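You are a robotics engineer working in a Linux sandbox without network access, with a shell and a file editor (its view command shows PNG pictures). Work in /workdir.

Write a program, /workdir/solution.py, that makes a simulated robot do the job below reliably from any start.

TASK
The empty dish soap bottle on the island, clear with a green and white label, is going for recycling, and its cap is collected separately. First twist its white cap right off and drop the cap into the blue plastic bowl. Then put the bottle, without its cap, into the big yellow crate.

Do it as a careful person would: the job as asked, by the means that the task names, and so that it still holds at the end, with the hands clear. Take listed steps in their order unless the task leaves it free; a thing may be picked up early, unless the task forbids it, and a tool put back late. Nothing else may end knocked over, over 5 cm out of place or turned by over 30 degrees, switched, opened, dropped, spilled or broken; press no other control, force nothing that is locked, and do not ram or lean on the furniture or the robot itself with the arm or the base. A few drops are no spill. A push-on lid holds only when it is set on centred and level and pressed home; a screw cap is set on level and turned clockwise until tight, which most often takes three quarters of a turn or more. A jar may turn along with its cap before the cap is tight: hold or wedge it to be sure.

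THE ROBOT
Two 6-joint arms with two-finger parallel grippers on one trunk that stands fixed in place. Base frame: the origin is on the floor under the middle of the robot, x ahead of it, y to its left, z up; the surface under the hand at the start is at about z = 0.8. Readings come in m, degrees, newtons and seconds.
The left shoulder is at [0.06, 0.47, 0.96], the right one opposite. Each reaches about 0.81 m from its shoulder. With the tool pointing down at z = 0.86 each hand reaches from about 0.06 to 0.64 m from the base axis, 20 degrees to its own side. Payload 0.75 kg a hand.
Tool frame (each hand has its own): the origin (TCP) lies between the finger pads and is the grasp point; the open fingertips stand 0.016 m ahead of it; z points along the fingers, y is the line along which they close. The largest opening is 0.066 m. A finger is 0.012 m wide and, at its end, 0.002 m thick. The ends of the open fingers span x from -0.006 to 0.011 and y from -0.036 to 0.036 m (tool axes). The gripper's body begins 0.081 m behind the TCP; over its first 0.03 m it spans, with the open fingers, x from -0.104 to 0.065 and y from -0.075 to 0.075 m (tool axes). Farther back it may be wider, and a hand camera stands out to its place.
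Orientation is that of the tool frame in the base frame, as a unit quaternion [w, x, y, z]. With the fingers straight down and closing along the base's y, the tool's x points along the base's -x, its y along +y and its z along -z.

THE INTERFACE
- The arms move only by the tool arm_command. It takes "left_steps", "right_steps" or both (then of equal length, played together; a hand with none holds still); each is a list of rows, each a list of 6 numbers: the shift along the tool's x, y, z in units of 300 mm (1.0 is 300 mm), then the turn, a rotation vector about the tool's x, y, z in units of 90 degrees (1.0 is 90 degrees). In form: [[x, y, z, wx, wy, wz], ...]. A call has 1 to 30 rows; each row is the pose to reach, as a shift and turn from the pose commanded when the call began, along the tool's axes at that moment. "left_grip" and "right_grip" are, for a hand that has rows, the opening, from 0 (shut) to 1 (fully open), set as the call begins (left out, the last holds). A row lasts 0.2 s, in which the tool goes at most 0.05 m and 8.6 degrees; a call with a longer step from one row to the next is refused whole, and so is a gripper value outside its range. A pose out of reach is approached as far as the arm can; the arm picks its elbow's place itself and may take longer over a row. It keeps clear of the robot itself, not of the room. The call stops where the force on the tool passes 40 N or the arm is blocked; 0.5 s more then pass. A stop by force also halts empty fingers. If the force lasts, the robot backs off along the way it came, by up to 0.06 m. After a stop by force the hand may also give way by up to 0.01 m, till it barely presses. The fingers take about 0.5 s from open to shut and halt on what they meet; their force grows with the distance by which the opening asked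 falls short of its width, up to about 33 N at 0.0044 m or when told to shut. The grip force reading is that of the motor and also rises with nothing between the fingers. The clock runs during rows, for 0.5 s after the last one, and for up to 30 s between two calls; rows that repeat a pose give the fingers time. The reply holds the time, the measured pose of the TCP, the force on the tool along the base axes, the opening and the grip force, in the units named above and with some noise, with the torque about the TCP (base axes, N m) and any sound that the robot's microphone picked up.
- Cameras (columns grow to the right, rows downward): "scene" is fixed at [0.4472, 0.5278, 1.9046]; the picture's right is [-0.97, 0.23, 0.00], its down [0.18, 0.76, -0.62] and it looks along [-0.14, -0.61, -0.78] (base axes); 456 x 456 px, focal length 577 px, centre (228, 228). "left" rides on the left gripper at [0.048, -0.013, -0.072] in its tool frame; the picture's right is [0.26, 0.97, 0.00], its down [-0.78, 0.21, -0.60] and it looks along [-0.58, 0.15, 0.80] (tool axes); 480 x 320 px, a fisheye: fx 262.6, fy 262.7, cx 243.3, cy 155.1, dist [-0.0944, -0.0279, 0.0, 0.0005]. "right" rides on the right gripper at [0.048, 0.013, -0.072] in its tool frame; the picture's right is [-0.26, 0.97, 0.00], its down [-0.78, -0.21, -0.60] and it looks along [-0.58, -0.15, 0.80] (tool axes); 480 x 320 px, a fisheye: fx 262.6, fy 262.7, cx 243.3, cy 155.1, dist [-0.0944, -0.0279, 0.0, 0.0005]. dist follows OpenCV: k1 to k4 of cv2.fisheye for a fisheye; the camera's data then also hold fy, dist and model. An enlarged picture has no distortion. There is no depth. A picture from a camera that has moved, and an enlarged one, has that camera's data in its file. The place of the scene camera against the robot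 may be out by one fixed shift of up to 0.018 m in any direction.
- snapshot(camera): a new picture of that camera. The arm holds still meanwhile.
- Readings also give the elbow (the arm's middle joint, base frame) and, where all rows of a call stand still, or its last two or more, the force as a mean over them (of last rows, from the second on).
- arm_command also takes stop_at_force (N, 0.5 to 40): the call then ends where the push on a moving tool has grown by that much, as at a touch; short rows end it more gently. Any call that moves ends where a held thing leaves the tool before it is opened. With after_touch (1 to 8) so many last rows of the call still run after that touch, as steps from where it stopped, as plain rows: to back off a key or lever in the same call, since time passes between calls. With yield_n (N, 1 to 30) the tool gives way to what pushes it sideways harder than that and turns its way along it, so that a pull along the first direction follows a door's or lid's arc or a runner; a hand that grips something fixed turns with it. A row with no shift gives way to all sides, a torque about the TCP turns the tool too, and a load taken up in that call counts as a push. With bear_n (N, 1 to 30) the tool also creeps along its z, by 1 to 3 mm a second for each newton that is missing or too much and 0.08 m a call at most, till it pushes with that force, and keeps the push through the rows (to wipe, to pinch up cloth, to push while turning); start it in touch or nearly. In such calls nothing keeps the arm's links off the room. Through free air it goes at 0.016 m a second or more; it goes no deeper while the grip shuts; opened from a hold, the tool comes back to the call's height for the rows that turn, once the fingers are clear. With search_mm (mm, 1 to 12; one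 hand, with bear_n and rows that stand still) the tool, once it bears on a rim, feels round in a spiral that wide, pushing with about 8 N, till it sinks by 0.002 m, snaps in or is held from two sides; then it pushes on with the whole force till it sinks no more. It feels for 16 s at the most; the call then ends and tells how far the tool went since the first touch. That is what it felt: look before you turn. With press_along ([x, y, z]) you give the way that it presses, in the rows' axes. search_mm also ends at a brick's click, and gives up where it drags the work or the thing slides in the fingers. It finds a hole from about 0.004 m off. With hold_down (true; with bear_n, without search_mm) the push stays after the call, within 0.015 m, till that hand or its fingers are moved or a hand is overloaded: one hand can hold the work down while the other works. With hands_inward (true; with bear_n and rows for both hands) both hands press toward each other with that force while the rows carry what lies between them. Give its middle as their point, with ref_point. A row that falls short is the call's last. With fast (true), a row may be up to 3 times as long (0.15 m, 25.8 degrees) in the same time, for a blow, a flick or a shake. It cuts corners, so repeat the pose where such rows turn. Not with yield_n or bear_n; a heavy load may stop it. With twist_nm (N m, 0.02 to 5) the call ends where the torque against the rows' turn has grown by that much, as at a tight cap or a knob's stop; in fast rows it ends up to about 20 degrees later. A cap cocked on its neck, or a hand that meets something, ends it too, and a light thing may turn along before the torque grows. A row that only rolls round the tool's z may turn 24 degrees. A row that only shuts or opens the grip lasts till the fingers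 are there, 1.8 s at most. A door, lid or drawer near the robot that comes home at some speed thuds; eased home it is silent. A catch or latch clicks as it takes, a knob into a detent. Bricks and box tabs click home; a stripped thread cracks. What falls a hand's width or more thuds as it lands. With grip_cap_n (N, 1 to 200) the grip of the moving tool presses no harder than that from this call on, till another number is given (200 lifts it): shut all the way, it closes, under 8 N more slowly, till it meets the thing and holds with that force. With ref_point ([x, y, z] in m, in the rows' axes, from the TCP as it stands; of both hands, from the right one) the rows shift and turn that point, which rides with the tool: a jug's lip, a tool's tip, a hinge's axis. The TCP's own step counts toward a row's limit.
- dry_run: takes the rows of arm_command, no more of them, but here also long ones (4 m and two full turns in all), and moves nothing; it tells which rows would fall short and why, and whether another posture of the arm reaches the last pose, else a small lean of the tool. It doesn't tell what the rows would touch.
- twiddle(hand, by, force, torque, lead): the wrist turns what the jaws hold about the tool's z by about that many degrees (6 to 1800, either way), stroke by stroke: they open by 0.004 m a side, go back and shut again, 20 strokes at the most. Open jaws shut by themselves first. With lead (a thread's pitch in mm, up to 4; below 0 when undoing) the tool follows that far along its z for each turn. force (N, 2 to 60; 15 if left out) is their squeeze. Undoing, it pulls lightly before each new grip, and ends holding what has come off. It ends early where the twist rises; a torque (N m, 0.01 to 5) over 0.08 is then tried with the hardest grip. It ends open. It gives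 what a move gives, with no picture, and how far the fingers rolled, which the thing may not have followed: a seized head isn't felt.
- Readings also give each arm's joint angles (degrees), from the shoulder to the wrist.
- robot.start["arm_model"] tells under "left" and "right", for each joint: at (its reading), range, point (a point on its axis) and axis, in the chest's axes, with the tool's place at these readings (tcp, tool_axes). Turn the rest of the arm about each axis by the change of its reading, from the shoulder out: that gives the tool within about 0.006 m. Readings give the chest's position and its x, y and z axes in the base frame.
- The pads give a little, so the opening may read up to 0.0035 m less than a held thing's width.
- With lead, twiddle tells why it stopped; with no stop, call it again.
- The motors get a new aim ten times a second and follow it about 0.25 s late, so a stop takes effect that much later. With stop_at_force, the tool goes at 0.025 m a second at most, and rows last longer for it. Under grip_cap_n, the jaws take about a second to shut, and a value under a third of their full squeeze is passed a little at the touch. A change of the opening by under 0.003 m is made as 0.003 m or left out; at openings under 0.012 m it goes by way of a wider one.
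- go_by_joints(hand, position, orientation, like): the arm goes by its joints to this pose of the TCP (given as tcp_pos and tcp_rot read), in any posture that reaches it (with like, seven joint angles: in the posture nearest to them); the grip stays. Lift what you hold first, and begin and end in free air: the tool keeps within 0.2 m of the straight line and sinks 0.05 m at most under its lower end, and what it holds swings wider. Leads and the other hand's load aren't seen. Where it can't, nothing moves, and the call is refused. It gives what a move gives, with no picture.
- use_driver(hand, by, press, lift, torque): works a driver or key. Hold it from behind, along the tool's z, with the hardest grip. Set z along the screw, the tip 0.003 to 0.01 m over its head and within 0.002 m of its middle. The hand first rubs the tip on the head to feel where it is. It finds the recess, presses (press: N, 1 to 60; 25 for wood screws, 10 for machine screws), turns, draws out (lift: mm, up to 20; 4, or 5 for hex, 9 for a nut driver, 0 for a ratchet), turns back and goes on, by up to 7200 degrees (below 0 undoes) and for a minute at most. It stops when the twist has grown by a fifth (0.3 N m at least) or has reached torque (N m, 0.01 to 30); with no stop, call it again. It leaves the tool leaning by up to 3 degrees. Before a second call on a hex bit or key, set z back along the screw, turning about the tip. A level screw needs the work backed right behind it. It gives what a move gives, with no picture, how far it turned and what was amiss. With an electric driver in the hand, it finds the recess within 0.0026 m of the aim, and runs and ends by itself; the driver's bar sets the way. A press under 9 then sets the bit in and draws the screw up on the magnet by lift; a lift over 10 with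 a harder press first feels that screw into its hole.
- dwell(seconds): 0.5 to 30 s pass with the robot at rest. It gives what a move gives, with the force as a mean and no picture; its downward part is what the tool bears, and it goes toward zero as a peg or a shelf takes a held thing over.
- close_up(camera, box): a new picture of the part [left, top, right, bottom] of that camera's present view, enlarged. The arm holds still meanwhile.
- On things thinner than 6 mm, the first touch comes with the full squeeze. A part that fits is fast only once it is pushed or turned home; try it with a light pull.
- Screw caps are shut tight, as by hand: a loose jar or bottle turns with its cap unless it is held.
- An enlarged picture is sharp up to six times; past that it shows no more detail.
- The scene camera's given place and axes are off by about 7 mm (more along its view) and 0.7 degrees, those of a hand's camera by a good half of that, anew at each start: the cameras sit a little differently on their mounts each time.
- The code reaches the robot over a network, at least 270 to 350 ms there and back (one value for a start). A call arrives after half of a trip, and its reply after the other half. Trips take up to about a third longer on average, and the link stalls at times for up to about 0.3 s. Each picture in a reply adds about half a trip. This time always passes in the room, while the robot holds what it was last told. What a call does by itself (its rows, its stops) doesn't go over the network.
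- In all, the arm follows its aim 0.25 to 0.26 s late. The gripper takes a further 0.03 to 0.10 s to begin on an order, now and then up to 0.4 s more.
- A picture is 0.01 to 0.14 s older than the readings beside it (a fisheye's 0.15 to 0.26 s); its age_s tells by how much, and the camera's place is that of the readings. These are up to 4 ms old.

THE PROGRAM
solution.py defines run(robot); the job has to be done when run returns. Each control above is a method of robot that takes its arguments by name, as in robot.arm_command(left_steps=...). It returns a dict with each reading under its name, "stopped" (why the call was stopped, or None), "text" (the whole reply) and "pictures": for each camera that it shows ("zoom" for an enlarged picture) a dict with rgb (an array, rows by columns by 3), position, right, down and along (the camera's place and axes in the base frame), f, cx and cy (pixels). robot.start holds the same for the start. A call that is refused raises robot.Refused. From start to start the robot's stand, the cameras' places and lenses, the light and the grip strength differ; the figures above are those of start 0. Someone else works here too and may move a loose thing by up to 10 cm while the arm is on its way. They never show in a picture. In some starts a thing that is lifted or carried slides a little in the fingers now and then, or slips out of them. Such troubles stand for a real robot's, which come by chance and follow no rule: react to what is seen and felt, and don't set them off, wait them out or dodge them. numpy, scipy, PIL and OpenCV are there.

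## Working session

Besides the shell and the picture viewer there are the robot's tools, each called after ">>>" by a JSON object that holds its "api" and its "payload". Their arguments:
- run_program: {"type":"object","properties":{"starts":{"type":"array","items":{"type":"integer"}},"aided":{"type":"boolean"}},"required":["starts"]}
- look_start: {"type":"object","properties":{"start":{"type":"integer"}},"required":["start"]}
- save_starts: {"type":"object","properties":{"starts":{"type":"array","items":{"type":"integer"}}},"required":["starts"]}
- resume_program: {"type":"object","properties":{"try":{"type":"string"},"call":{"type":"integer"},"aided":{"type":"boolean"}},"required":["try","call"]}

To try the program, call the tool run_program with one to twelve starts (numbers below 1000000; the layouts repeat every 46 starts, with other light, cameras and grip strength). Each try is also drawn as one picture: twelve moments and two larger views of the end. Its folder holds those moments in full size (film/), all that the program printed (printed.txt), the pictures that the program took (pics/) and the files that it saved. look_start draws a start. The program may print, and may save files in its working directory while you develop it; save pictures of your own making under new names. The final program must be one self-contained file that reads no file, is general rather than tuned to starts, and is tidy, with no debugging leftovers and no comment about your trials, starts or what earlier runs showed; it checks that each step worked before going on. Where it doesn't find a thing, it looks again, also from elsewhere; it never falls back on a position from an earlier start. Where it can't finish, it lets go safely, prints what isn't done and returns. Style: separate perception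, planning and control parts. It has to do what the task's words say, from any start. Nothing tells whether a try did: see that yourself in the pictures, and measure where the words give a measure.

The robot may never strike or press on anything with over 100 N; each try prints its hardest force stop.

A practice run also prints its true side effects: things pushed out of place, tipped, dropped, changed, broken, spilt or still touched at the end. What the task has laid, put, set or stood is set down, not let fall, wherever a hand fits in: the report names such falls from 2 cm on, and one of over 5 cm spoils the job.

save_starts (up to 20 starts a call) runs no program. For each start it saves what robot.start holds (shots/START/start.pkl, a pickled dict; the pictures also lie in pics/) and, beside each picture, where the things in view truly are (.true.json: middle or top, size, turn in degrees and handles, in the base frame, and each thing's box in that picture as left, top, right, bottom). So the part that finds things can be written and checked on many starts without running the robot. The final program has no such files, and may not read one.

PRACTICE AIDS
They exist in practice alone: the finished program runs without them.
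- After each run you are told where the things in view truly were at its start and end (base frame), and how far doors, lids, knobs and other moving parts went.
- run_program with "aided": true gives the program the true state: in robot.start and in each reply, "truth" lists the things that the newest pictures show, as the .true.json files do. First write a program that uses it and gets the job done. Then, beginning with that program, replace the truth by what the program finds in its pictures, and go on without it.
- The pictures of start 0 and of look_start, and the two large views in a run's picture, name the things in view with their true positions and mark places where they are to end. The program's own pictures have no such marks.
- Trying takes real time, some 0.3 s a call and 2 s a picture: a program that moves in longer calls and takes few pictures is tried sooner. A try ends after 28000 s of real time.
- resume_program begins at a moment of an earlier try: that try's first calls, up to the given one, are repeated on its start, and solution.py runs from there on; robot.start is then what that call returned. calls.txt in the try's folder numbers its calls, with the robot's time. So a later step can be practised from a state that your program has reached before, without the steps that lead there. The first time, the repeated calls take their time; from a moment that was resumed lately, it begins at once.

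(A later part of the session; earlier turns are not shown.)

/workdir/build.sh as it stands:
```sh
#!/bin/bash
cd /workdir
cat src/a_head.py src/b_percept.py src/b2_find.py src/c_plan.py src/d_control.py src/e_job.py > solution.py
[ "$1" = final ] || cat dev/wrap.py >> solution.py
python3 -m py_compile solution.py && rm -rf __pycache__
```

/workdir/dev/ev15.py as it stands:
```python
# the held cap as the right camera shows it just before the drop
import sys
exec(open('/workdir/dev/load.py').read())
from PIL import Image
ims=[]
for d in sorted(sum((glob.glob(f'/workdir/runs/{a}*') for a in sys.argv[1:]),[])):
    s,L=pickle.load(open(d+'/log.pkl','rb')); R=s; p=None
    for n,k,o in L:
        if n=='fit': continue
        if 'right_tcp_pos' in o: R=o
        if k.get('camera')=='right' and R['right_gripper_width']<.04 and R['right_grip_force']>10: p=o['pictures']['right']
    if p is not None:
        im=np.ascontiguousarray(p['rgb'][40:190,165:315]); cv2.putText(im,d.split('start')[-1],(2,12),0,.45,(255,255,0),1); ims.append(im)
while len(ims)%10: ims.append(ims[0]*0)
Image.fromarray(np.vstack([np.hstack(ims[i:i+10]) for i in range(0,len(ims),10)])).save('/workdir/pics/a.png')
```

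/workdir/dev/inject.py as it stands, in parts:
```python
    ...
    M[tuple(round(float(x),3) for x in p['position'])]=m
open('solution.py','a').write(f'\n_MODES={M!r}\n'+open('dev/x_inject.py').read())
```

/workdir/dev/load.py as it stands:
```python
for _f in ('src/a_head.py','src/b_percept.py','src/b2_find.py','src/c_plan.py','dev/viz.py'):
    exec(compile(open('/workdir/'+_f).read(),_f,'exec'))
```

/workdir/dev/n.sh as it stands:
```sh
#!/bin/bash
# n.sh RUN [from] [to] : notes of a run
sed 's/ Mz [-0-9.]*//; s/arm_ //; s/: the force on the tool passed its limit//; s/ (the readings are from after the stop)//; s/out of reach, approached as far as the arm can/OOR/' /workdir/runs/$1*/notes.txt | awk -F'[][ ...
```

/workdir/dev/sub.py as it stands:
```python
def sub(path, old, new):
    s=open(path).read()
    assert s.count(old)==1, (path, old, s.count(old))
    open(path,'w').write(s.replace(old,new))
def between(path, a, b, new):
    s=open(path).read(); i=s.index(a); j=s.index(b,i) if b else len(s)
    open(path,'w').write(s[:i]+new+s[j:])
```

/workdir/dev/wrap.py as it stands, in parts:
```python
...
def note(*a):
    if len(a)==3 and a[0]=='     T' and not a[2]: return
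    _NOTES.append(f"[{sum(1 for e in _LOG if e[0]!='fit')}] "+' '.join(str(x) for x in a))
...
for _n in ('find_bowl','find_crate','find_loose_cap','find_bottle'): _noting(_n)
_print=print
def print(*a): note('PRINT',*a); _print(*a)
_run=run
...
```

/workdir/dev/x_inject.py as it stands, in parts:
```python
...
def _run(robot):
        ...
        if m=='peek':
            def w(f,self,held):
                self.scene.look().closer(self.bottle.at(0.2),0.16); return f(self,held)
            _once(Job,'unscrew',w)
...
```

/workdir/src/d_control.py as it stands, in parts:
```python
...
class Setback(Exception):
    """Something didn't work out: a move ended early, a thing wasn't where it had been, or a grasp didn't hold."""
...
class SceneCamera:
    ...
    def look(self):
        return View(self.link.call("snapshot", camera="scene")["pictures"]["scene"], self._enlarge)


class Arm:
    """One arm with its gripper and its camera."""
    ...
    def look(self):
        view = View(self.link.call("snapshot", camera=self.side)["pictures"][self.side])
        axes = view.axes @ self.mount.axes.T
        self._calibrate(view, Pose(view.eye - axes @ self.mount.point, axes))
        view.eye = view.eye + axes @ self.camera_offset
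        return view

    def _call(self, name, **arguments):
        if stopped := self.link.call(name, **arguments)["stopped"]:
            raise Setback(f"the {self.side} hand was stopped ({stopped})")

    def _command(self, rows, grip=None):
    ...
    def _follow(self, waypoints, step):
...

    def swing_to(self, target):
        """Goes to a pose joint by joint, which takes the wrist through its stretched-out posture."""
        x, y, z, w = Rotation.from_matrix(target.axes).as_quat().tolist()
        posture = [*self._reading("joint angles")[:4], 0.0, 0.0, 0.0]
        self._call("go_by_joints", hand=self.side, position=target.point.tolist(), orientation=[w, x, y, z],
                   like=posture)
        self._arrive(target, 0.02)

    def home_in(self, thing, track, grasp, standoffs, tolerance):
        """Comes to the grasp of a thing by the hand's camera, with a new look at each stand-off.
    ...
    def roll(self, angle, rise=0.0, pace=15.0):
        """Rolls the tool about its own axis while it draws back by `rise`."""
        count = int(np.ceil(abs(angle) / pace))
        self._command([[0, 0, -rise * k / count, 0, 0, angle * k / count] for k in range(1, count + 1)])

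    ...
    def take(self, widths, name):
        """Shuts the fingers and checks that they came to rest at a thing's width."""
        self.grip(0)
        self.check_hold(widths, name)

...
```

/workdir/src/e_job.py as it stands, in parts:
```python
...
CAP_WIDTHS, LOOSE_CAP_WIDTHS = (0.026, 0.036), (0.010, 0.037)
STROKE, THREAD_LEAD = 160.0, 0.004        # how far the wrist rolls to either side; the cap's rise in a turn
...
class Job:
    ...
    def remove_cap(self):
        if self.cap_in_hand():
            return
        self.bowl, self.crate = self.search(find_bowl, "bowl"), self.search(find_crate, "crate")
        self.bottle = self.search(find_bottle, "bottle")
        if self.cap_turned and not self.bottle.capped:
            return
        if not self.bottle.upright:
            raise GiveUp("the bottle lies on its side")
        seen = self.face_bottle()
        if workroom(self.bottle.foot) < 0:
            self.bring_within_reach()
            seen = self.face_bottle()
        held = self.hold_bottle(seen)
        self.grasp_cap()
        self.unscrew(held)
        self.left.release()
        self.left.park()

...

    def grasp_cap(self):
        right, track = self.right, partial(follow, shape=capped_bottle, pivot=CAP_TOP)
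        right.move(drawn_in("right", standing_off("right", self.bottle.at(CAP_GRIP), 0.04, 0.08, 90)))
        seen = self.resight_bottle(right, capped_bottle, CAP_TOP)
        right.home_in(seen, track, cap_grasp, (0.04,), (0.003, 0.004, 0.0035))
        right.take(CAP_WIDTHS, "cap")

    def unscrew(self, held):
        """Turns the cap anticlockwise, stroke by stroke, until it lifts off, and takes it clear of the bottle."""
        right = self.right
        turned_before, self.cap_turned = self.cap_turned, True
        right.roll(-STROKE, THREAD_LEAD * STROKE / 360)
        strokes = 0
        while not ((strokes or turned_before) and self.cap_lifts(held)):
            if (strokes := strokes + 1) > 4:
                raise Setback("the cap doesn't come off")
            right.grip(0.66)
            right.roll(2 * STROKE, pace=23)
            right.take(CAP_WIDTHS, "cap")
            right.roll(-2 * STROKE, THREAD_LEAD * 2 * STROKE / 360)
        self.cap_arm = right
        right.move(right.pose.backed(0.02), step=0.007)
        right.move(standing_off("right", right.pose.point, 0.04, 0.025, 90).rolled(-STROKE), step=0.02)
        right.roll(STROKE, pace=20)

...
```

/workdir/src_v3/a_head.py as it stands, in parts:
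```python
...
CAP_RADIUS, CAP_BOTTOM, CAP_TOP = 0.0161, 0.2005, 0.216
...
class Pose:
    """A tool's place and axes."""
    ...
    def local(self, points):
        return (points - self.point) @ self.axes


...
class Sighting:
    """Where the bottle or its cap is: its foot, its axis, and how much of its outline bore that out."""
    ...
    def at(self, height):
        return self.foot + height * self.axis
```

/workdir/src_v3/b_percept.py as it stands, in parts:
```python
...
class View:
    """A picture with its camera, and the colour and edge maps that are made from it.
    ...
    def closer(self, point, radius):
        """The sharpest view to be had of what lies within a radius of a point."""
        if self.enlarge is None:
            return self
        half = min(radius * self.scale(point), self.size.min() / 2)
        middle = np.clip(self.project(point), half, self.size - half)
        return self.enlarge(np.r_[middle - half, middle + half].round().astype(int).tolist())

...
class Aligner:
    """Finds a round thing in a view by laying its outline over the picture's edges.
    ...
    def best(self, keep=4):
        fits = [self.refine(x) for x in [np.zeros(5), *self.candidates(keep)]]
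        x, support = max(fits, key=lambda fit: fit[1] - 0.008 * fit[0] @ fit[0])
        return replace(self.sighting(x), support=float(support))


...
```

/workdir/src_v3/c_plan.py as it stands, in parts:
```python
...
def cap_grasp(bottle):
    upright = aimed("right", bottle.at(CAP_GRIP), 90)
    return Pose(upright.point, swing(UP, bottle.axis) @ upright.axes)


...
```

View /workdir/pics/a.png

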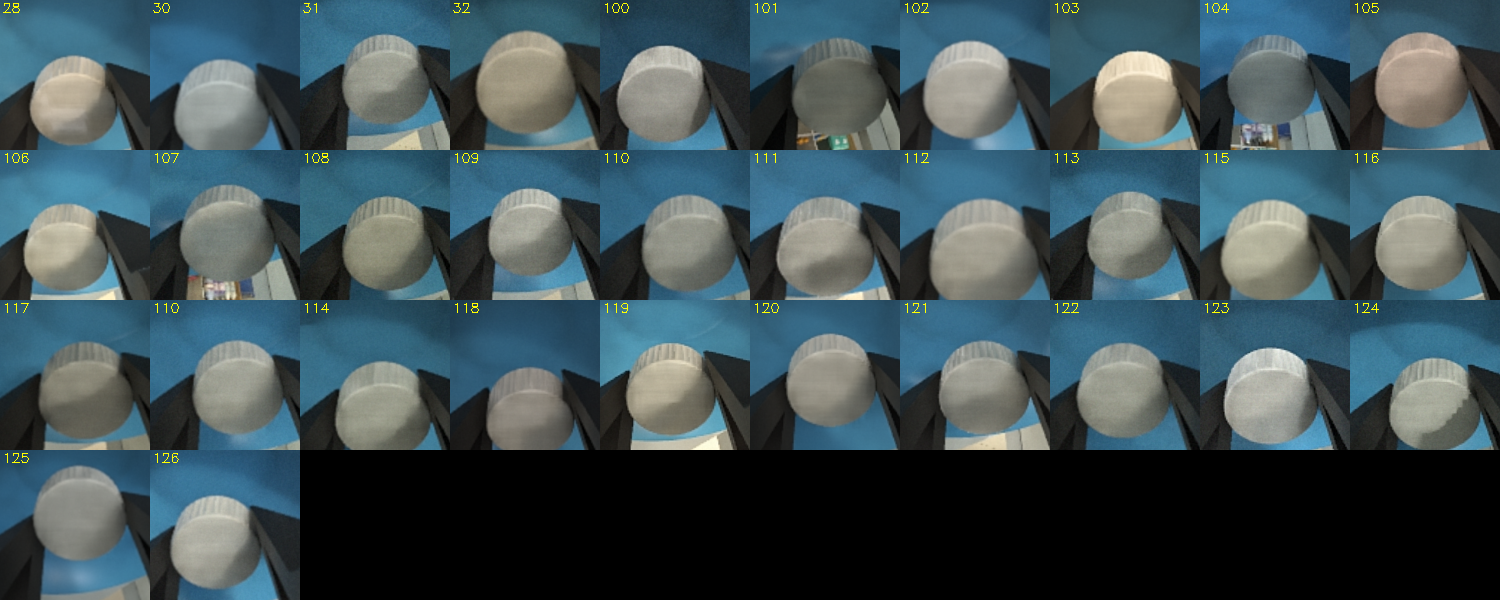

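```bash
cd /workdir && cat > dev/ev14.py <<'EOF'
# the held cap in the tool frame, from the right camera; and the hand's drift between the two grips
import sys
exec(open('/workdir/dev/load.py').read())
A=[]
for d in sorted(sum((glob.glob(f'/workdir/runs/{a}*') for a in sys.argv[1:]),[])):
    try: s,L=pickle.load(open(d+'/log.pkl','rb'))
    except Exception: continue
    def pose(o):
        w,x,y,z=o['right_tcp_rot']; return Pose(np.array(o['right_tcp_pos']),Rotation.from_quat([x,y,z,w]).as_matrix())
    v0=View(s['pictures']['right']); P0=pose(s); mount=Pose(P0.local(v0.eye),P0.axes.T@v0.axes)
    R=s; z=[]; last=None; held=[]
    for n,k,o in L:
        if n=='fit':
            if k['shape']=='capped_bottle' and k['pivot']>.2 and not z and k['spread']<.01 and k['call'][0]!=last:
                last=k['call'][0]; top=Sighting(o['foot'],o['axis']).at(CAP_TOP)[2]
                v=View(L[last][2]['pictures']['right']); off=(k['eye']-v.eye)@(v.axes@mount.axes.T)
            continue
        if 'right_tcp_pos' in o:
            if k.get('right_grip')==0 and o['right_gripper_width']<.04 and len(z)<3: z.append(o['right_tcp_pos'][2])
            R=o
        if k.get('camera')=='right' and R['right_gripper_width']<.04 and R['right_grip_force']>10:
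            v=View(o['pictures']['right']); ax=v.axes@mount.axes.T; T=Pose(v.eye-ax@mount.point,ax); v.eye=v.eye+ax@off
            f=Aligner(v,cap_outline,Sighting(T.point+(CAP_TOP+.002)*ax[:,2],-ax[:,2]),CAP_TOP,.005,4).best()
            held.append((1000*T.local(f.at(CAP_TOP)),f.support))
    if len(z)>=2 and held:
        A.append((1000*(z[1]-top)-1.8,held[-1][0][2],held[0][0][2],held[-1][0][0],held[-1][1],int(d.split('start')[-1])))
A=np.array(A); A=A[np.argsort(A[:,0])]
print('by readings',np.round(A[:,0],1).tolist()); print('seen (last)',np.round(A[:,1],1).tolist()); print('seen (first)',np.round(A[:,2],1).tolist()); print('x',np.round(A[:,3],1).tolist()); print('start',A[:,5].astype(int).tolist(),'sup',A[:,4].min(),'corr',np.corrcoef(A[:,0],A[:,1])[0,1],'resid',np.mean(A[:,1]-A[:,0]),np.std(A[:,1]-A[:,0]))
EOF
python3 dev/ev14.py 021 022 023 024
```

```text
by readings [-2.6, -2.5, -2.2, -1.6, -1.6, -1.5, -1.3, -1.1, -0.9, -0.5, -0.4, -0.3, 0.3, 0.4, 1.0, 1.0, 1.1, 1.2, 1.7, 1.9, 2.1, 2.5, 2.6, 2.9, 2.9, 4.0, 4.1, 4.1, 4.2, 5.0, 7.4, 8.5]
seen (last) [-0.1, -1.4, 0.2, -1.2, -1.6, -1.3, -0.3, -0.5, -1.1, -0.7, -1.7, -0.3, 0.2, 4.0, 1.2, 5.1, 4.7, 1.9, 2.5, 3.1, -0.4, 8.3, 4.9, 3.7, 3.8, 3.7, 4.6, 4.0, 4.0, 6.3, 7.6, 11.0]
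seen (first) [2.1, -1.0, 2.3, -0.5, 0.0, 4.3, 1.7, 1.5, -0.6, 0.3, -1.3, 0.2, 2.5, 4.4, 3.2, 5.5, 4.0, 2.4, 5.2, 4.4, 4.5, 8.7, 5.5, 6.0, 4.6, 6.6, 3.0, 5.5, 5.2, 7.9, 8.4, 7.6]
x [-0.6, 1.5, 2.1, 0.1, -1.1, 0.8, 0.2, 0.3, -0.2, 1.1, -0.5, 0.3, 0.7, 1.3, -0.1, -3.1, -0.7, 0.8, -0.1, 0.3, 0.4, -4.2, -0.9, 2.4, 1.1, 0.0, 0.6, 1.9, 2.9, 0.4, 4.8, 0.6]
start [113, 32, 105, 112, 118, 106, 124, 116, 101, 110, 30, 114, 108, 100, 28, 111, 121, 126, 117, 123, 119, 103, 109, 122, 110, 31, 115, 102, 120, 107, 125, 104] sup 0.5714285714285714 corr 0.8645102262885384 resid 0.9874690658946983 1.618403772074256
```

```bash
cd /workdir && cat > /tmp/ed.py <<'EOF'
exec(open('dev/sub.py').read())
sub('src/e_job.py','''        self.grasp_cap()
        self.unscrew(held)
''','''        self.unscrew(held, self.grasp_cap())
''')
sub('src/e_job.py','''    def grasp_cap(self):
''','''    def grasp_cap(self):
        """Takes the cap in the right hand and returns the point at which that hand holds it best."""
''')
sub('src/e_job.py','''        right.home_in(seen, track, cap_grasp, (0.04,), (0.003, 0.004, 0.0035))
        right.take(CAP_WIDTHS, "cap")
''','''        seen = right.home_in(seen, track, cap_grasp, (0.04,), (0.003, 0.004, 0.0035))
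        right.take(CAP_WIDTHS, "cap")
        return cap_grasp(seen).point
''')
sub('src/e_job.py','def unscrew(self, held):','def unscrew(self, held, grasp_point):')
sub('src/e_job.py','''            right.roll(2 * STROKE, pace=23)
''','''            right.roll(2 * STROKE, pace=23)
            right.settle_at(grasp_point)
''')
sub('src/d_control.py','''    def swing_to(self, target):
''','''    def settle_at(self, point):
        """Takes up the few millimetres by which the soft joints have let the hand creep from a point."""
        for _ in range(3):
            if np.all(np.abs(self.pose.point - point) < (0.003, 0.003, 0.002)):
                return
            self._follow([Pose(point, self.pose.axes)], 0.004)

    def swing_to(self, target):
''')
sub('src/d_control.py','''            raise Setback(f"the {self.side} hand was stopped ({stopped})")
''','''            raise Setback(f"a move ended early ({stopped})")
''')
sub('dev/x_inject.py','''def w(f,self,held):
                self.scene.look().closer(self.bottle.at(0.2),0.16); return f(self,held)''','''def w(f,self,*a):
                self.scene.look().closer(self.bottle.at(0.2),0.16); return f(self,*a)''')
sub('dev/wrap.py','_print=print\n','''_settle=Arm.settle_at
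def _s(self,p):
    a=self.pose.point; _settle(self,p); note('SETTLE',np.round(1000*(a-p),1),np.round(1000*(self.pose.point-p),1))
Arm.settle_at=_s
_print=print
''')
EOF
python3 /tmp/ed.py; ./build.sh; python3 dev/ends.py 024 | cut -c1-100
```

```text
024_start104 calls 118 Fmax 27 38 held [30, 0, 54] Setback: the left hand was stopped (stopped (righ
024_start110 calls 91 Fmax 20 22 held [30, 53] ok 
024_start114 calls 93 Fmax 19 28 held [30, 54] ok 
024_start118 calls 92 Fmax 21 23 held [30, 53] ok 
024_start119 calls 90 Fmax 16 32 held [30, 54] ok 
024_start120 calls 91 Fmax 17 27 held [30, 53] ok 
024_start121 calls 89 Fmax 17 27 held [31, 53] ok 
024_start122 calls 90 Fmax 18 28 held [30, 53] ok 
024_start123 calls 94 Fmax 18 33 held [30, 54] ok 
024_start124 calls 96 Fmax 20 24 held [30, 54] ok 
024_start125 calls 90 Fmax 18 29 held [30, 54] ok 
024_start126 calls 88 Fmax 17 30 held [30, 53] ok 
```

View /workdir/pics/a.png

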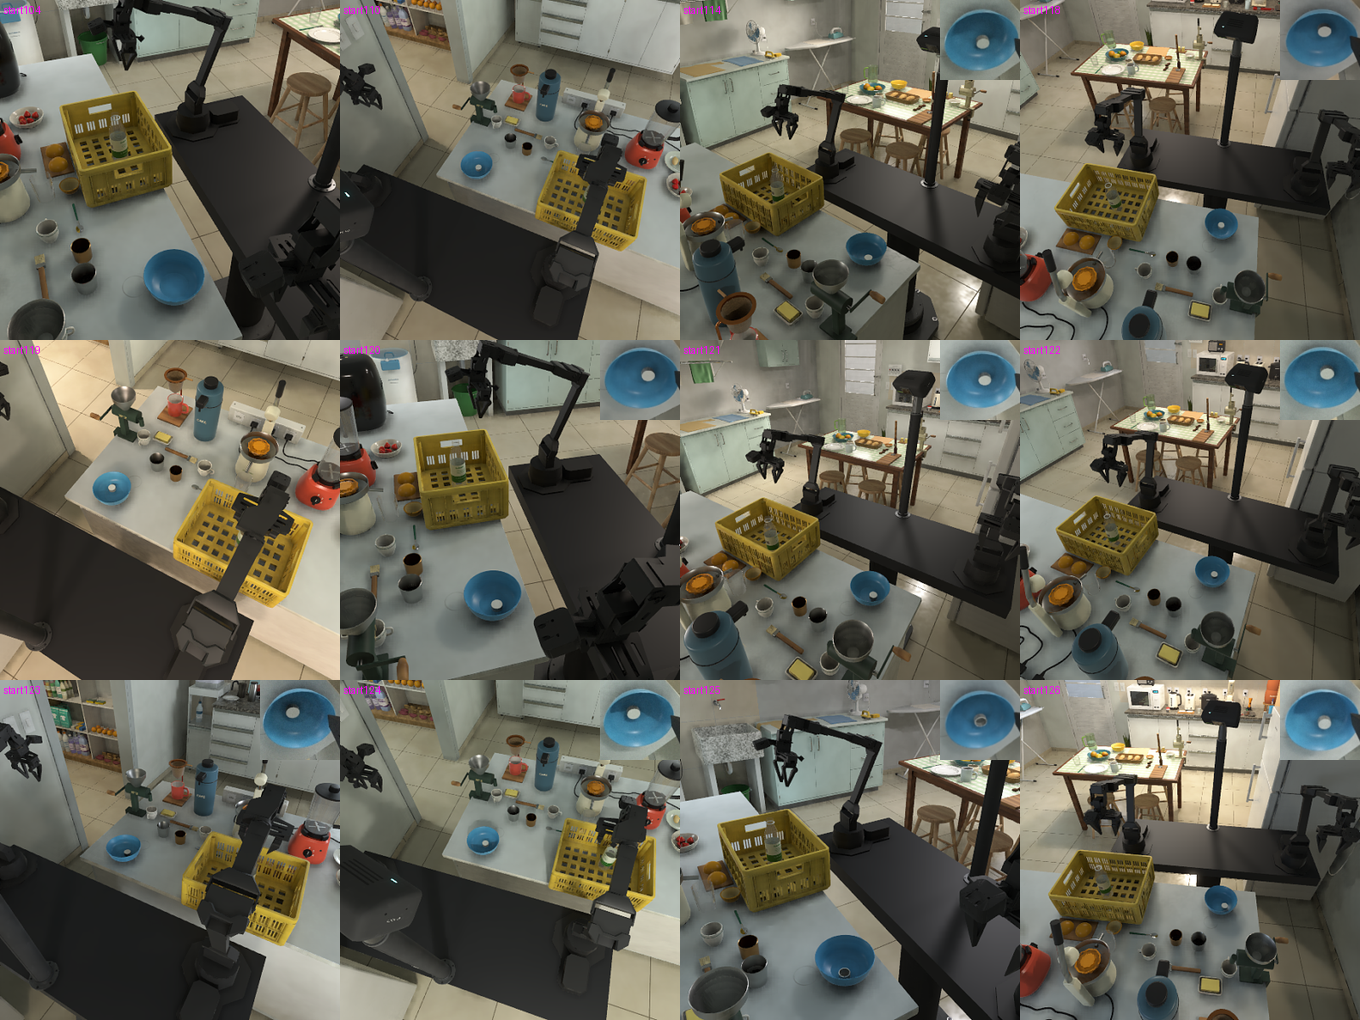

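>>> {"api": "run_program", "payload": {"starts": [104,125,107,113,103]}}

```text
start 104: the program ran to its end; ended at 146 s after 91 calls; force stops 0; side effects: none; picture: runs/025_start104/film.png
truly, at the start (base frame, m): dish soap bottle middle [0.37, -0.05, 0.906], turned -90.0 degrees; recycling crate middle [0.4, -0.4, 0.885], turned -90.0 degrees; dish soap bottle cap middle [0.37, -0.05, 1.008], turned -90.0 degrees; coffee mill crank middle [0.642, 0.378, 0.95], turned to 0.0 degrees (shut 0.0, open 360.0)
truly, at the end (base frame, m): dish soap bottle middle [0.386, -0.388, 0.919], turned -123.0 degrees; recycling crate middle [0.4, -0.4, 0.885], turned -90.0 degrees; orange half middle [0.605, -0.455, 0.824], turned -90.0 degrees; orange half middle [0.605, -0.54, 0.824], turned -90.0 degrees
truly, parts that move: coffee mill crank turns from 0 (shut) to 360 (open) degrees: 0 at the start, 0 to 0 on the way, 0 at the end; juicer reamer turns from 0 (shut) to 360 (open) degrees: -0 at the start, -0 to -0 on the way, -0 at the end; blender speed dial turns from 0 (shut) to 100 (open) degrees: 0 at the start, 0 to 0 on the way, 0 at the end
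The cap is in the bowl and the bottle is in the crate.

start 125: the program ran to its end; ended at 143 s after 91 calls; force stops 0; side effects: none; picture: runs/025_start125/film.png
truly, at the start (base frame, m): dish soap bottle middle [0.37, -0.1, 0.906], turned -90.0 degrees; recycling crate middle [0.4, -0.45, 0.885], turned -90.0 degrees; dish soap bottle cap middle [0.37, -0.1, 1.008], turned -90.0 degrees; coffee mill crank middle [0.642, 0.328, 0.95], turned to 0.0 degrees (shut 0.0, open 360.0)
truly, at the end (base frame, m): dish soap bottle middle [0.377, -0.474, 0.919], turned -135.0 degrees; recycling crate middle [0.4, -0.45, 0.885], turned -90.0 degrees; orange half middle [0.605, -0.505, 0.824], turned -90.0 degrees; squeezed orange peel middle [0.585, -0.365, 0.816], turned -90.0 degrees
truly, parts that move: coffee mill crank turns from 0 (shut) to 360 (open) degrees: 0 at the start, 0 to 0 on the way, 0 at the end
The cap is in the bowl and the bottle is in the crate.

start 107: the program ran to its end; ended at 144 s after 90 calls; force stops 0; side effects: none; picture: runs/025_start107/film.png
truly, at the start (base frame, m): dish soap bottle middle [0.37, -0.05, 0.906], turned -90.0 degrees; recycling crate middle [0.4, -0.4, 0.885], turned -90.0 degrees; dish soap bottle cap middle [0.37, -0.05, 1.008], turned -90.0 degrees; coffee mill crank middle [0.642, 0.377, 0.95], turned to 0.0 degrees (shut 0.0, open 360.0)
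truly, at the end (base frame, m): dish soap bottle middle [0.424, -0.392, 0.919], turned -124.0 degrees; recycling crate middle [0.4, -0.4, 0.885], turned -90.0 degrees; orange half middle [0.605, -0.455, 0.824], turned -90.0 degrees
truly, parts that move: coffee mill crank turns from 0 (shut) to 360 (open) degrees: 0 at the start, 0 to 0 on the way, 0 at the end; juicer arm turns from -70 (shut) to 0 (open) degrees: -70 at the start, -70 to -70 on the way, -70 at the end; juicer reamer turns from 0 (shut) to 360 (open) degrees: -0 at the start, -0 to -0 on the way, -0 at the end; blender speed dial turns from 0 (shut) to 100 (open) degrees: 0 at the start, 0 to 0 on the way, 0 at the end; blender rotor turns from 0 (shut) to 360 (open) degrees: 0 at the start, 0 to 0 on the way, 0 at the end
The cap is in the bowl and the bottle is in the crate.

start 113: the program ran to its end; ended at 153 s after 91 calls; force stops 0; side effects: none; picture: runs/025_start113/film.png
truly, at the start (base frame, m): dish soap bottle middle [0.37, -0.1, 0.906], turned -90.0 degrees; recycling crate middle [0.4, -0.45, 0.885], turned -90.0 degrees; dish soap bottle cap middle [0.37, -0.1, 1.008], turned -90.0 degrees; coffee mill crank middle [0.642, 0.327, 0.95], turned to 0.0 degrees (shut 0.0, open 360.0); squeezed orange peel middle [0.585, -0.365, 0.816], turned -90.0 degrees
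truly, at the end (base frame, m): dish soap bottle middle [0.435, -0.444, 0.919], turned -132.0 degrees; recycling crate middle [0.4, -0.45, 0.885], turned -90.0 degrees; coffee mill crank middle [0.642, 0.327, 0.95], turned to 0.0 degrees (shut 0.0, open 360.0); orange half middle [0.605, -0.505, 0.824], turned -90.0 degrees; squeezed orange peel middle [0.585, -0.365, 0.816], turned -90.0 degrees
truly, parts that move: coffee mill crank turns from 0 (shut) to 360 (open) degrees: 0 at the start, 0 to 0 on the way, 0 at the end; juicer arm turns from -70 (shut) to 0 (open) degrees: -70 at the start, -70 to -70 on the way, -70 at the end; juicer reamer turns from 0 (shut) to 360 (open) degrees: -0 at the start, -0 to -0 on the way, -0 at the end; blender speed dial turns from 0 (shut) to 100 (open) degrees: 0 at the start, 0 to 0 on the way, 0 at the end
The cap is in the bowl and the bottle is in the crate.

start 103: the program ran to its end; ended at 138 s after 86 calls; force stops 0; side effects: none; picture: runs/025_start103/film.png
truly, at the start (base frame, m): dish soap bottle middle [0.37, -0.1, 0.906], turned -90.0 degrees; recycling crate middle [0.4, -0.45, 0.885], turned -90.0 degrees; dish soap bottle cap middle [0.37, -0.1, 1.008], turned -90.0 degrees; coffee mill crank middle [0.642, 0.327, 0.95], turned to 0.0 degrees (shut 0.0, open 360.0); squeezed orange peel middle [0.585, -0.365, 0.816], turned -90.0 degrees
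truly, at the end (base frame, m): dish soap bottle middle [0.418, -0.443, 0.918], turned -137.0 degrees; recycling crate middle [0.4, -0.45, 0.885], turned -90.0 degrees; orange half middle [0.605, -0.505, 0.824], turned -90.0 degrees; squeezed orange peel middle [0.585, -0.365, 0.816], turned -90.0 degrees
truly, parts that move: coffee mill crank turns from 0 (shut) to 360 (open) degrees: 0 at the start, 0 to 0 on the way, 0 at the end; juicer arm turns from -70 (shut) to 0 (open) degrees: -70 at the start, -70 to -70 on the way, -70 at the end; juicer reamer turns from 0 (shut) to 360 (open) degrees: -0 at the start, -0 to -0 on the way, -0 at the end
The cap is in the bowl and the bottle is in the crate.
```

```bash
cd /workdir && grep -H SETTLE runs/025*/notes.txt | cut -c6-; python3 dev/ev14.py 025; python3 dev/ends.py 025; W=140 dev/n.sh 025_start104 27 42 | grep -v fit; python3 dev/ev15.py 025
```

```text
025_start103/notes.txt:[30] SETTLE [-0.8 -1.9  0.2] [-0.8 -1.9  0.2]
025_start104/notes.txt:[34] SETTLE [-2.4 -0.2  4.2] [1.1 0.9 0.8]
025_start107/notes.txt:[33] SETTLE [-1.4 -0.7  2.3] [0.1 0.9 4.3]
025_start113/notes.txt:[34] SETTLE [ 0.9 -1.   5.7] [-0.   0.2 -1.9]
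025_start125/notes.txt:[33] SETTLE [-1.2 -2.6 -3. ] [1.1 1.1 0.6]
by readings [-3.7, -0.1, 0.1, 0.5, 4.4]
seen (last) [-0.9, 2.4, 1.8, 0.9, 5.3]
seen (first) [-0.4, 5.1, 2.6, 3.2, 2.3]
x [-0.8, -1.2, -3.3, -1.8, -2.3]
start [113, 104, 103, 125, 107] sup 0.6097560975609756 corr 0.9491209367995012 resid 1.6401918525688075 0.9081769793903068
025_start103 calls 86 Fmax 18 29 held [30, 53, 50] ok 
025_start104 calls 91 Fmax 16 36 held [30, 54] ok 
025_start107 calls 90 Fmax 17 35 held [30, 54] ok 
025_start113 calls 91 Fmax 17 28 held [30, 54] ok 
025_start125 calls 91 Fmax 18 26 held [30, 54] ok 
[27] r t=42.9 n 1  [0.3651, -0.0469, 1.0204] F [18.0, 24.2, 8.5] w 0.066 0.2 q [53, 33, 50, 3, 94, -1]  
[29] r t=46.4 n 1 {'right_grip': 0.0} [0.3651, -0.0483, 1.0199] F [-1.7, -2.3, -3.5] w 0.0304 32.9 q [53, 32, 50, 2, 94, -1]  
[30] r t=49.4 n 11  [0.3642, -0.0493, 1.0219] F [-0.8, 0.0, -2.4] w 0.0304 33.1 q [53, 32, 50, 2, 94, -160]  
[31] r t=50.6 n 1 {'right_grip': 0.66} [0.3641, -0.0489, 1.0244] F [-4.2, -5.7, -8.7] w 0.0436 0.1 q [53, 32, 50, 3, 94, -161]  
[32] r t=54.2 n 14  [0.3647, -0.0495, 1.0224] F [-2.0, -1.2, -7.7] w 0.0436 0.0 q [53, 32, 50, 2, 94, 158]  
[33] r t=55.4 n 2  [0.3668, -0.0492, 1.0229] F [9.4, 13.6, 3.6] w 0.0436 0.0 q [53, 32, 50, 2, 94, 159]  
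[34] r t=56.6 n 2  [0.3682, -0.0484, 1.019] F [15.3, 20.7, 9.3] w 0.0436 0.1 q [53, 32, 51, 3, 93, 159]  
[34] SETTLE [-2.4 -0.2  4.2] [1.1 0.9 0.8]
[35] r t=57.8 n 1 {'right_grip': 0.0} [0.3668, -0.0487, 1.0179] F [-4.1, -3.9, -3.4] w 0.03 33.1 q [53, 32, 51, 3, 93, 159]  
[36] r t=63.0 n 22  [0.3668, -0.0501, 1.0226] F [-7.2, -8.1, -9.3] w 0.03 33.9 q [53, 32, 51, 2, 94, -161]  
[38] r t=65.2 n 4  [0.3659, -0.0514, 1.0367] F [-9.3, -12.7, -10.3] w 0.03 32.8 q [53, 32, 48, 3, 96, -161]  
[40] r t=67.3 n 3  [0.364, -0.0542, 1.0683] F [-18.3, -21.8, -14.3] w 0.03 33.0 q [53, 32, 42, 2, 101, -161]  
[41] r t=68.7 n 3  [0.346, -0.0816, 1.0777] F [18.7, 23.9, 11.5] w 0.03 33.4 q [54, 30, 44, 0, 108, -160]  
[42] r t=71.1 n 8  [0.3445, -0.0832, 1.0767] F [15.9, 21.9, 8.9] w 0.0297 33.1 q [54, 29, 45, 0, 108, -1]  
```

View /workdir/pics/a.png

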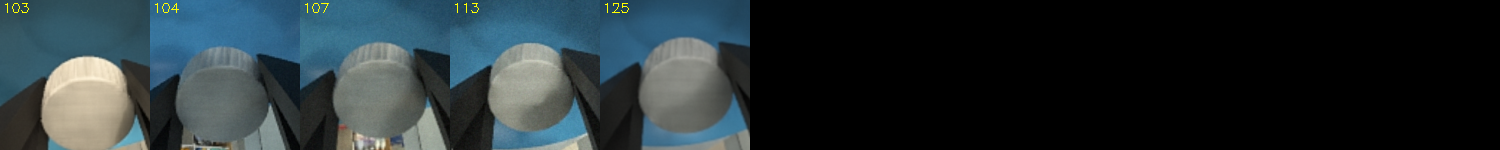

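```bash
cd /workdir && W=140 dev/n.sh 025_start107 25 36 | grep -v fit;  W=140 dev/n.sh 025_start113 29 36 | grep -v fit; W=140 dev/n.sh 025_start103 66 86 | grep -v "fit up"
```

```text
[25] r t=38.5 n 1  [0.3698, -0.0561, 1.0168] F [19.4, 25.5, 9.2] w 0.066 0.2 q [52, 36, 44, 2, 101, 0]  
[27] r t=42.6 n 1 {'right_grip': 0.0} [0.3698, -0.0576, 1.0175] F [-0.5, -1.9, -1.7] w 0.0304 33.0 q [52, 36, 44, 2, 101, 0]  
[28] r t=45.7 n 11  [0.3702, -0.0579, 1.0207] F [12.4, 16.6, 5.3] w 0.0304 33.3 q [52, 36, 44, 2, 101, -160]  
[29] r t=46.9 n 1 {'right_grip': 0.66} [0.3697, -0.0575, 1.021] F [1.9, 1.9, -4.1] w 0.0433 0.1 q [52, 36, 44, 2, 101, -160]  
[30] r t=50.6 n 14  [0.3698, -0.0576, 1.0209] F [5.5, 6.7, -1.0] w 0.0433 0.0 q [52, 36, 44, 2, 101, 159]  
[31] r t=51.6 n 1  [0.3695, -0.0578, 1.0213] F [-4.1, -6.5, -7.0] w 0.0433 0.0 q [52, 36, 44, 2, 101, 160]  
[32] r t=52.6 n 1  [0.3698, -0.0574, 1.0224] F [-13.2, -13.8, -9.6] w 0.0433 0.1 q [52, 36, 44, 2, 101, 160]  
[33] r t=53.8 n 2  [0.3713, -0.056, 1.0229] F [-2.9, -2.6, -1.7] w 0.0433 0.1 q [52, 36, 44, 2, 101, 160]  
[33] SETTLE [-1.4 -0.7  2.3] [0.1 0.9 4.3]
[34] r t=55.0 n 1 {'right_grip': 0.0} [0.3722, -0.0557, 1.0228] F [-9.8, -11.7, -1.7] w 0.0298 33.0 q [52, 36, 44, 2, 101, 160]  
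[35] r t=60.3 n 22  [0.373, -0.0571, 1.0284] F [5.7, 5.6, 6.2] w 0.0298 33.0 q [52, 36, 43, 2, 101, -160]  
[29] r t=49.3 n 1 {'right_grip': 0.0} [0.3711, -0.1076, 1.0208] F [13.3, 15.1, 7.5] w 0.0304 32.9 q [51, 24, 65, -3, 91, 1]  
[30] r t=52.4 n 11  [0.3702, -0.1068, 1.0227] F [3.8, 5.0, 0.8] w 0.0304 33.2 q [50, 23, 65, -2, 91, -158]  
[31] r t=53.6 n 1 {'right_grip': 0.66} [0.3709, -0.1073, 1.0228] F [6.8, 8.1, 1.9] w 0.0435 0.0 q [50, 23, 65, -3, 91, -159]  
[32] r t=57.3 n 14  [0.3708, -0.1082, 1.0235] F [1.9, 1.2, -3.0] w 0.0435 0.1 q [50, 23, 65, -3, 91, 160]  
[33] r t=58.6 n 2  [0.3708, -0.1072, 1.023] F [8.1, 8.7, 6.0] w 0.0435 0.1 q [51, 23, 65, -3, 91, 161]  
[34] r t=59.8 n 2  [0.3699, -0.107, 1.0159] F [11.1, 10.5, 5.7] w 0.0435 0.1 q [51, 23, 66, -3, 89, 161]  
[34] SETTLE [ 0.9 -1.   5.7] [-0.   0.2 -1.9]
[35] r t=61.1 n 1 {'right_grip': 0.0} [0.3697, -0.1071, 1.0139] F [8.9, 9.4, 4.5] w 0.0304 32.3 q [51, 23, 67, -3, 88, 161]  
[36] r t=66.3 n 22  [0.3679, -0.1077, 1.0173] F [1.3, 2.5, 0.5] w 0.0304 32.7 q [51, 23, 66, -3, 89, -158]  
[66] r t=105.4 n 2  [0.3703, -0.1091, 0.9452] F [-8.8, -9.1, 0.3] w 0.0661 0.1 q [49, 9, 107, 0, 34, -4]  
[67] r t=106.4 n 1  [0.3773, -0.1019, 0.9343] F [-8.9, -8.3, 1.0] w 0.0661 0.0 q [49, 11, 106, 0, 32, -4]  
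[69] r t=110.2 n 1 {'right_grip': 0.0} [0.3786, -0.1007, 0.9343] F [-6.2, -6.5, 0.9] w 0.0532 32.8 q [49, 12, 106, 0, 32, -4]  
[70] r t=112.6 n 5  [0.3783, -0.101, 0.956] F [0.2, 2.2, -8.9] w 0.0532 28.9 q [49, 10, 102, 1, 39, -4]  
[71] r t=114.9 n 7  [0.3731, -0.1086, 1.205] F [-10.7, -12.4, -14.2] w 0.0532 29.2 q [49, 7, 59, 0, 81, -4]  
[72] r t=118.2 n 12  [0.4122, -0.4444, 1.1809] F [12.9, 1.8, 6.9] w 0.0532 29.5 q [4, -17, 90, 1, 78, -4]  
[73]    find_crate (array([ 0.4065, -0.4462]), 1, '', '')
[74] r t=120.7 n 5  [0.41, -0.4457, 1.0366] F [5.8, -1.1, 3.5] w 0.0532 29.3 q [4, -20, 121, 0, 48, -4]  
[75] r t=121.9 n 2  [0.4103, -0.4458, 1.0112] F [-0.8, 0.7, 5.9] w 0.0532 29.0 q [4, -19, 125, 0, 42, -4]  
[76] r t=123.1 n 2  [0.4082, -0.4454, 0.9875] F [-0.4, -0.7, 6.0] w 0.0532 29.0 q [4, -18, 129, -1, 38, -3]  
[77] r t=124.5 n 3  [0.4087, -0.4452, 0.9811] F [0.0, -0.3, 6.4] w 0.0532 29.4 q [4, -17, 129, -1, 37, -3]  
[78] r t=125.9 n 3  [0.4088, -0.4452, 0.9752] F [-0.8, -0.1, 6.9] w 0.0532 28.8 q [4, -17, 130, -1, 35, -3]  
[79] r t=127.3 n 3  [0.4097, -0.4451, 0.9685] F [-1.4, -0.4, 7.1] w 0.0532 28.8 q [4, -16, 131, -1, 34, -3]  
[80] r t=129.3 n 3  [0.4094, -0.4449, 0.9627] F [-1.1, -2.1, 4.8] w 0.05 32.1 q [4, -16, 132, -1, 32, -2]  
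[81] r t=130.7 n 3  [0.4116, -0.4446, 0.9627] F [-1.1, 0.8, 12.9] w 0.05 31.2 q [4, -16, 132, -1, 31, -2]  
[82] r t=131.9 n 1 {'right_grip': 1.0} [0.4097, -0.4447, 0.9568] F [-0.3, -1.3, 6.4] w 0.0658 0.0 q [4, -15, 132, -1, 31, -2]  
[83] r t=133.9 n 6  [0.3679, -0.4488, 1.0119] F [3.7, 0.1, -8.2] w 0.0658 0.1 q [4, -27, 130, -1, 47, -3]  
[84] r t=135.6 n 4  [0.3389, -0.4505, 1.1036] F [-8.3, 1.1, -8.4] w 0.0658 0.1 q [4, -26, 108, 0, 80, -1]  
[85]    fit open_bottle at [ 0.4144 -0.4508  0.9126] moved [ 2.5 -5.8  2.6] axis [1.7 2.3] sup 0.78 tool [-18.   -6.7 204.8]
[86] r t=138.2 n 3  [0.3206, -0.4686, 1.159] F [-8.4, 1.1, -9.4] w 0.0658 0.0 q [0, -22, 94, 0, 99, 0]  
[86] PRINT The cap is in the bowl and the bottle is in the crate.
```

```bash
cd /workdir && python3 - <<'EOF'
exec(open('dev/sub.py').read())
sub('src/d_control.py','(0.003, 0.003, 0.002)','(0.004, 0.004, 0.003)')
EOF
./build.sh
```

```text
(no output)
```

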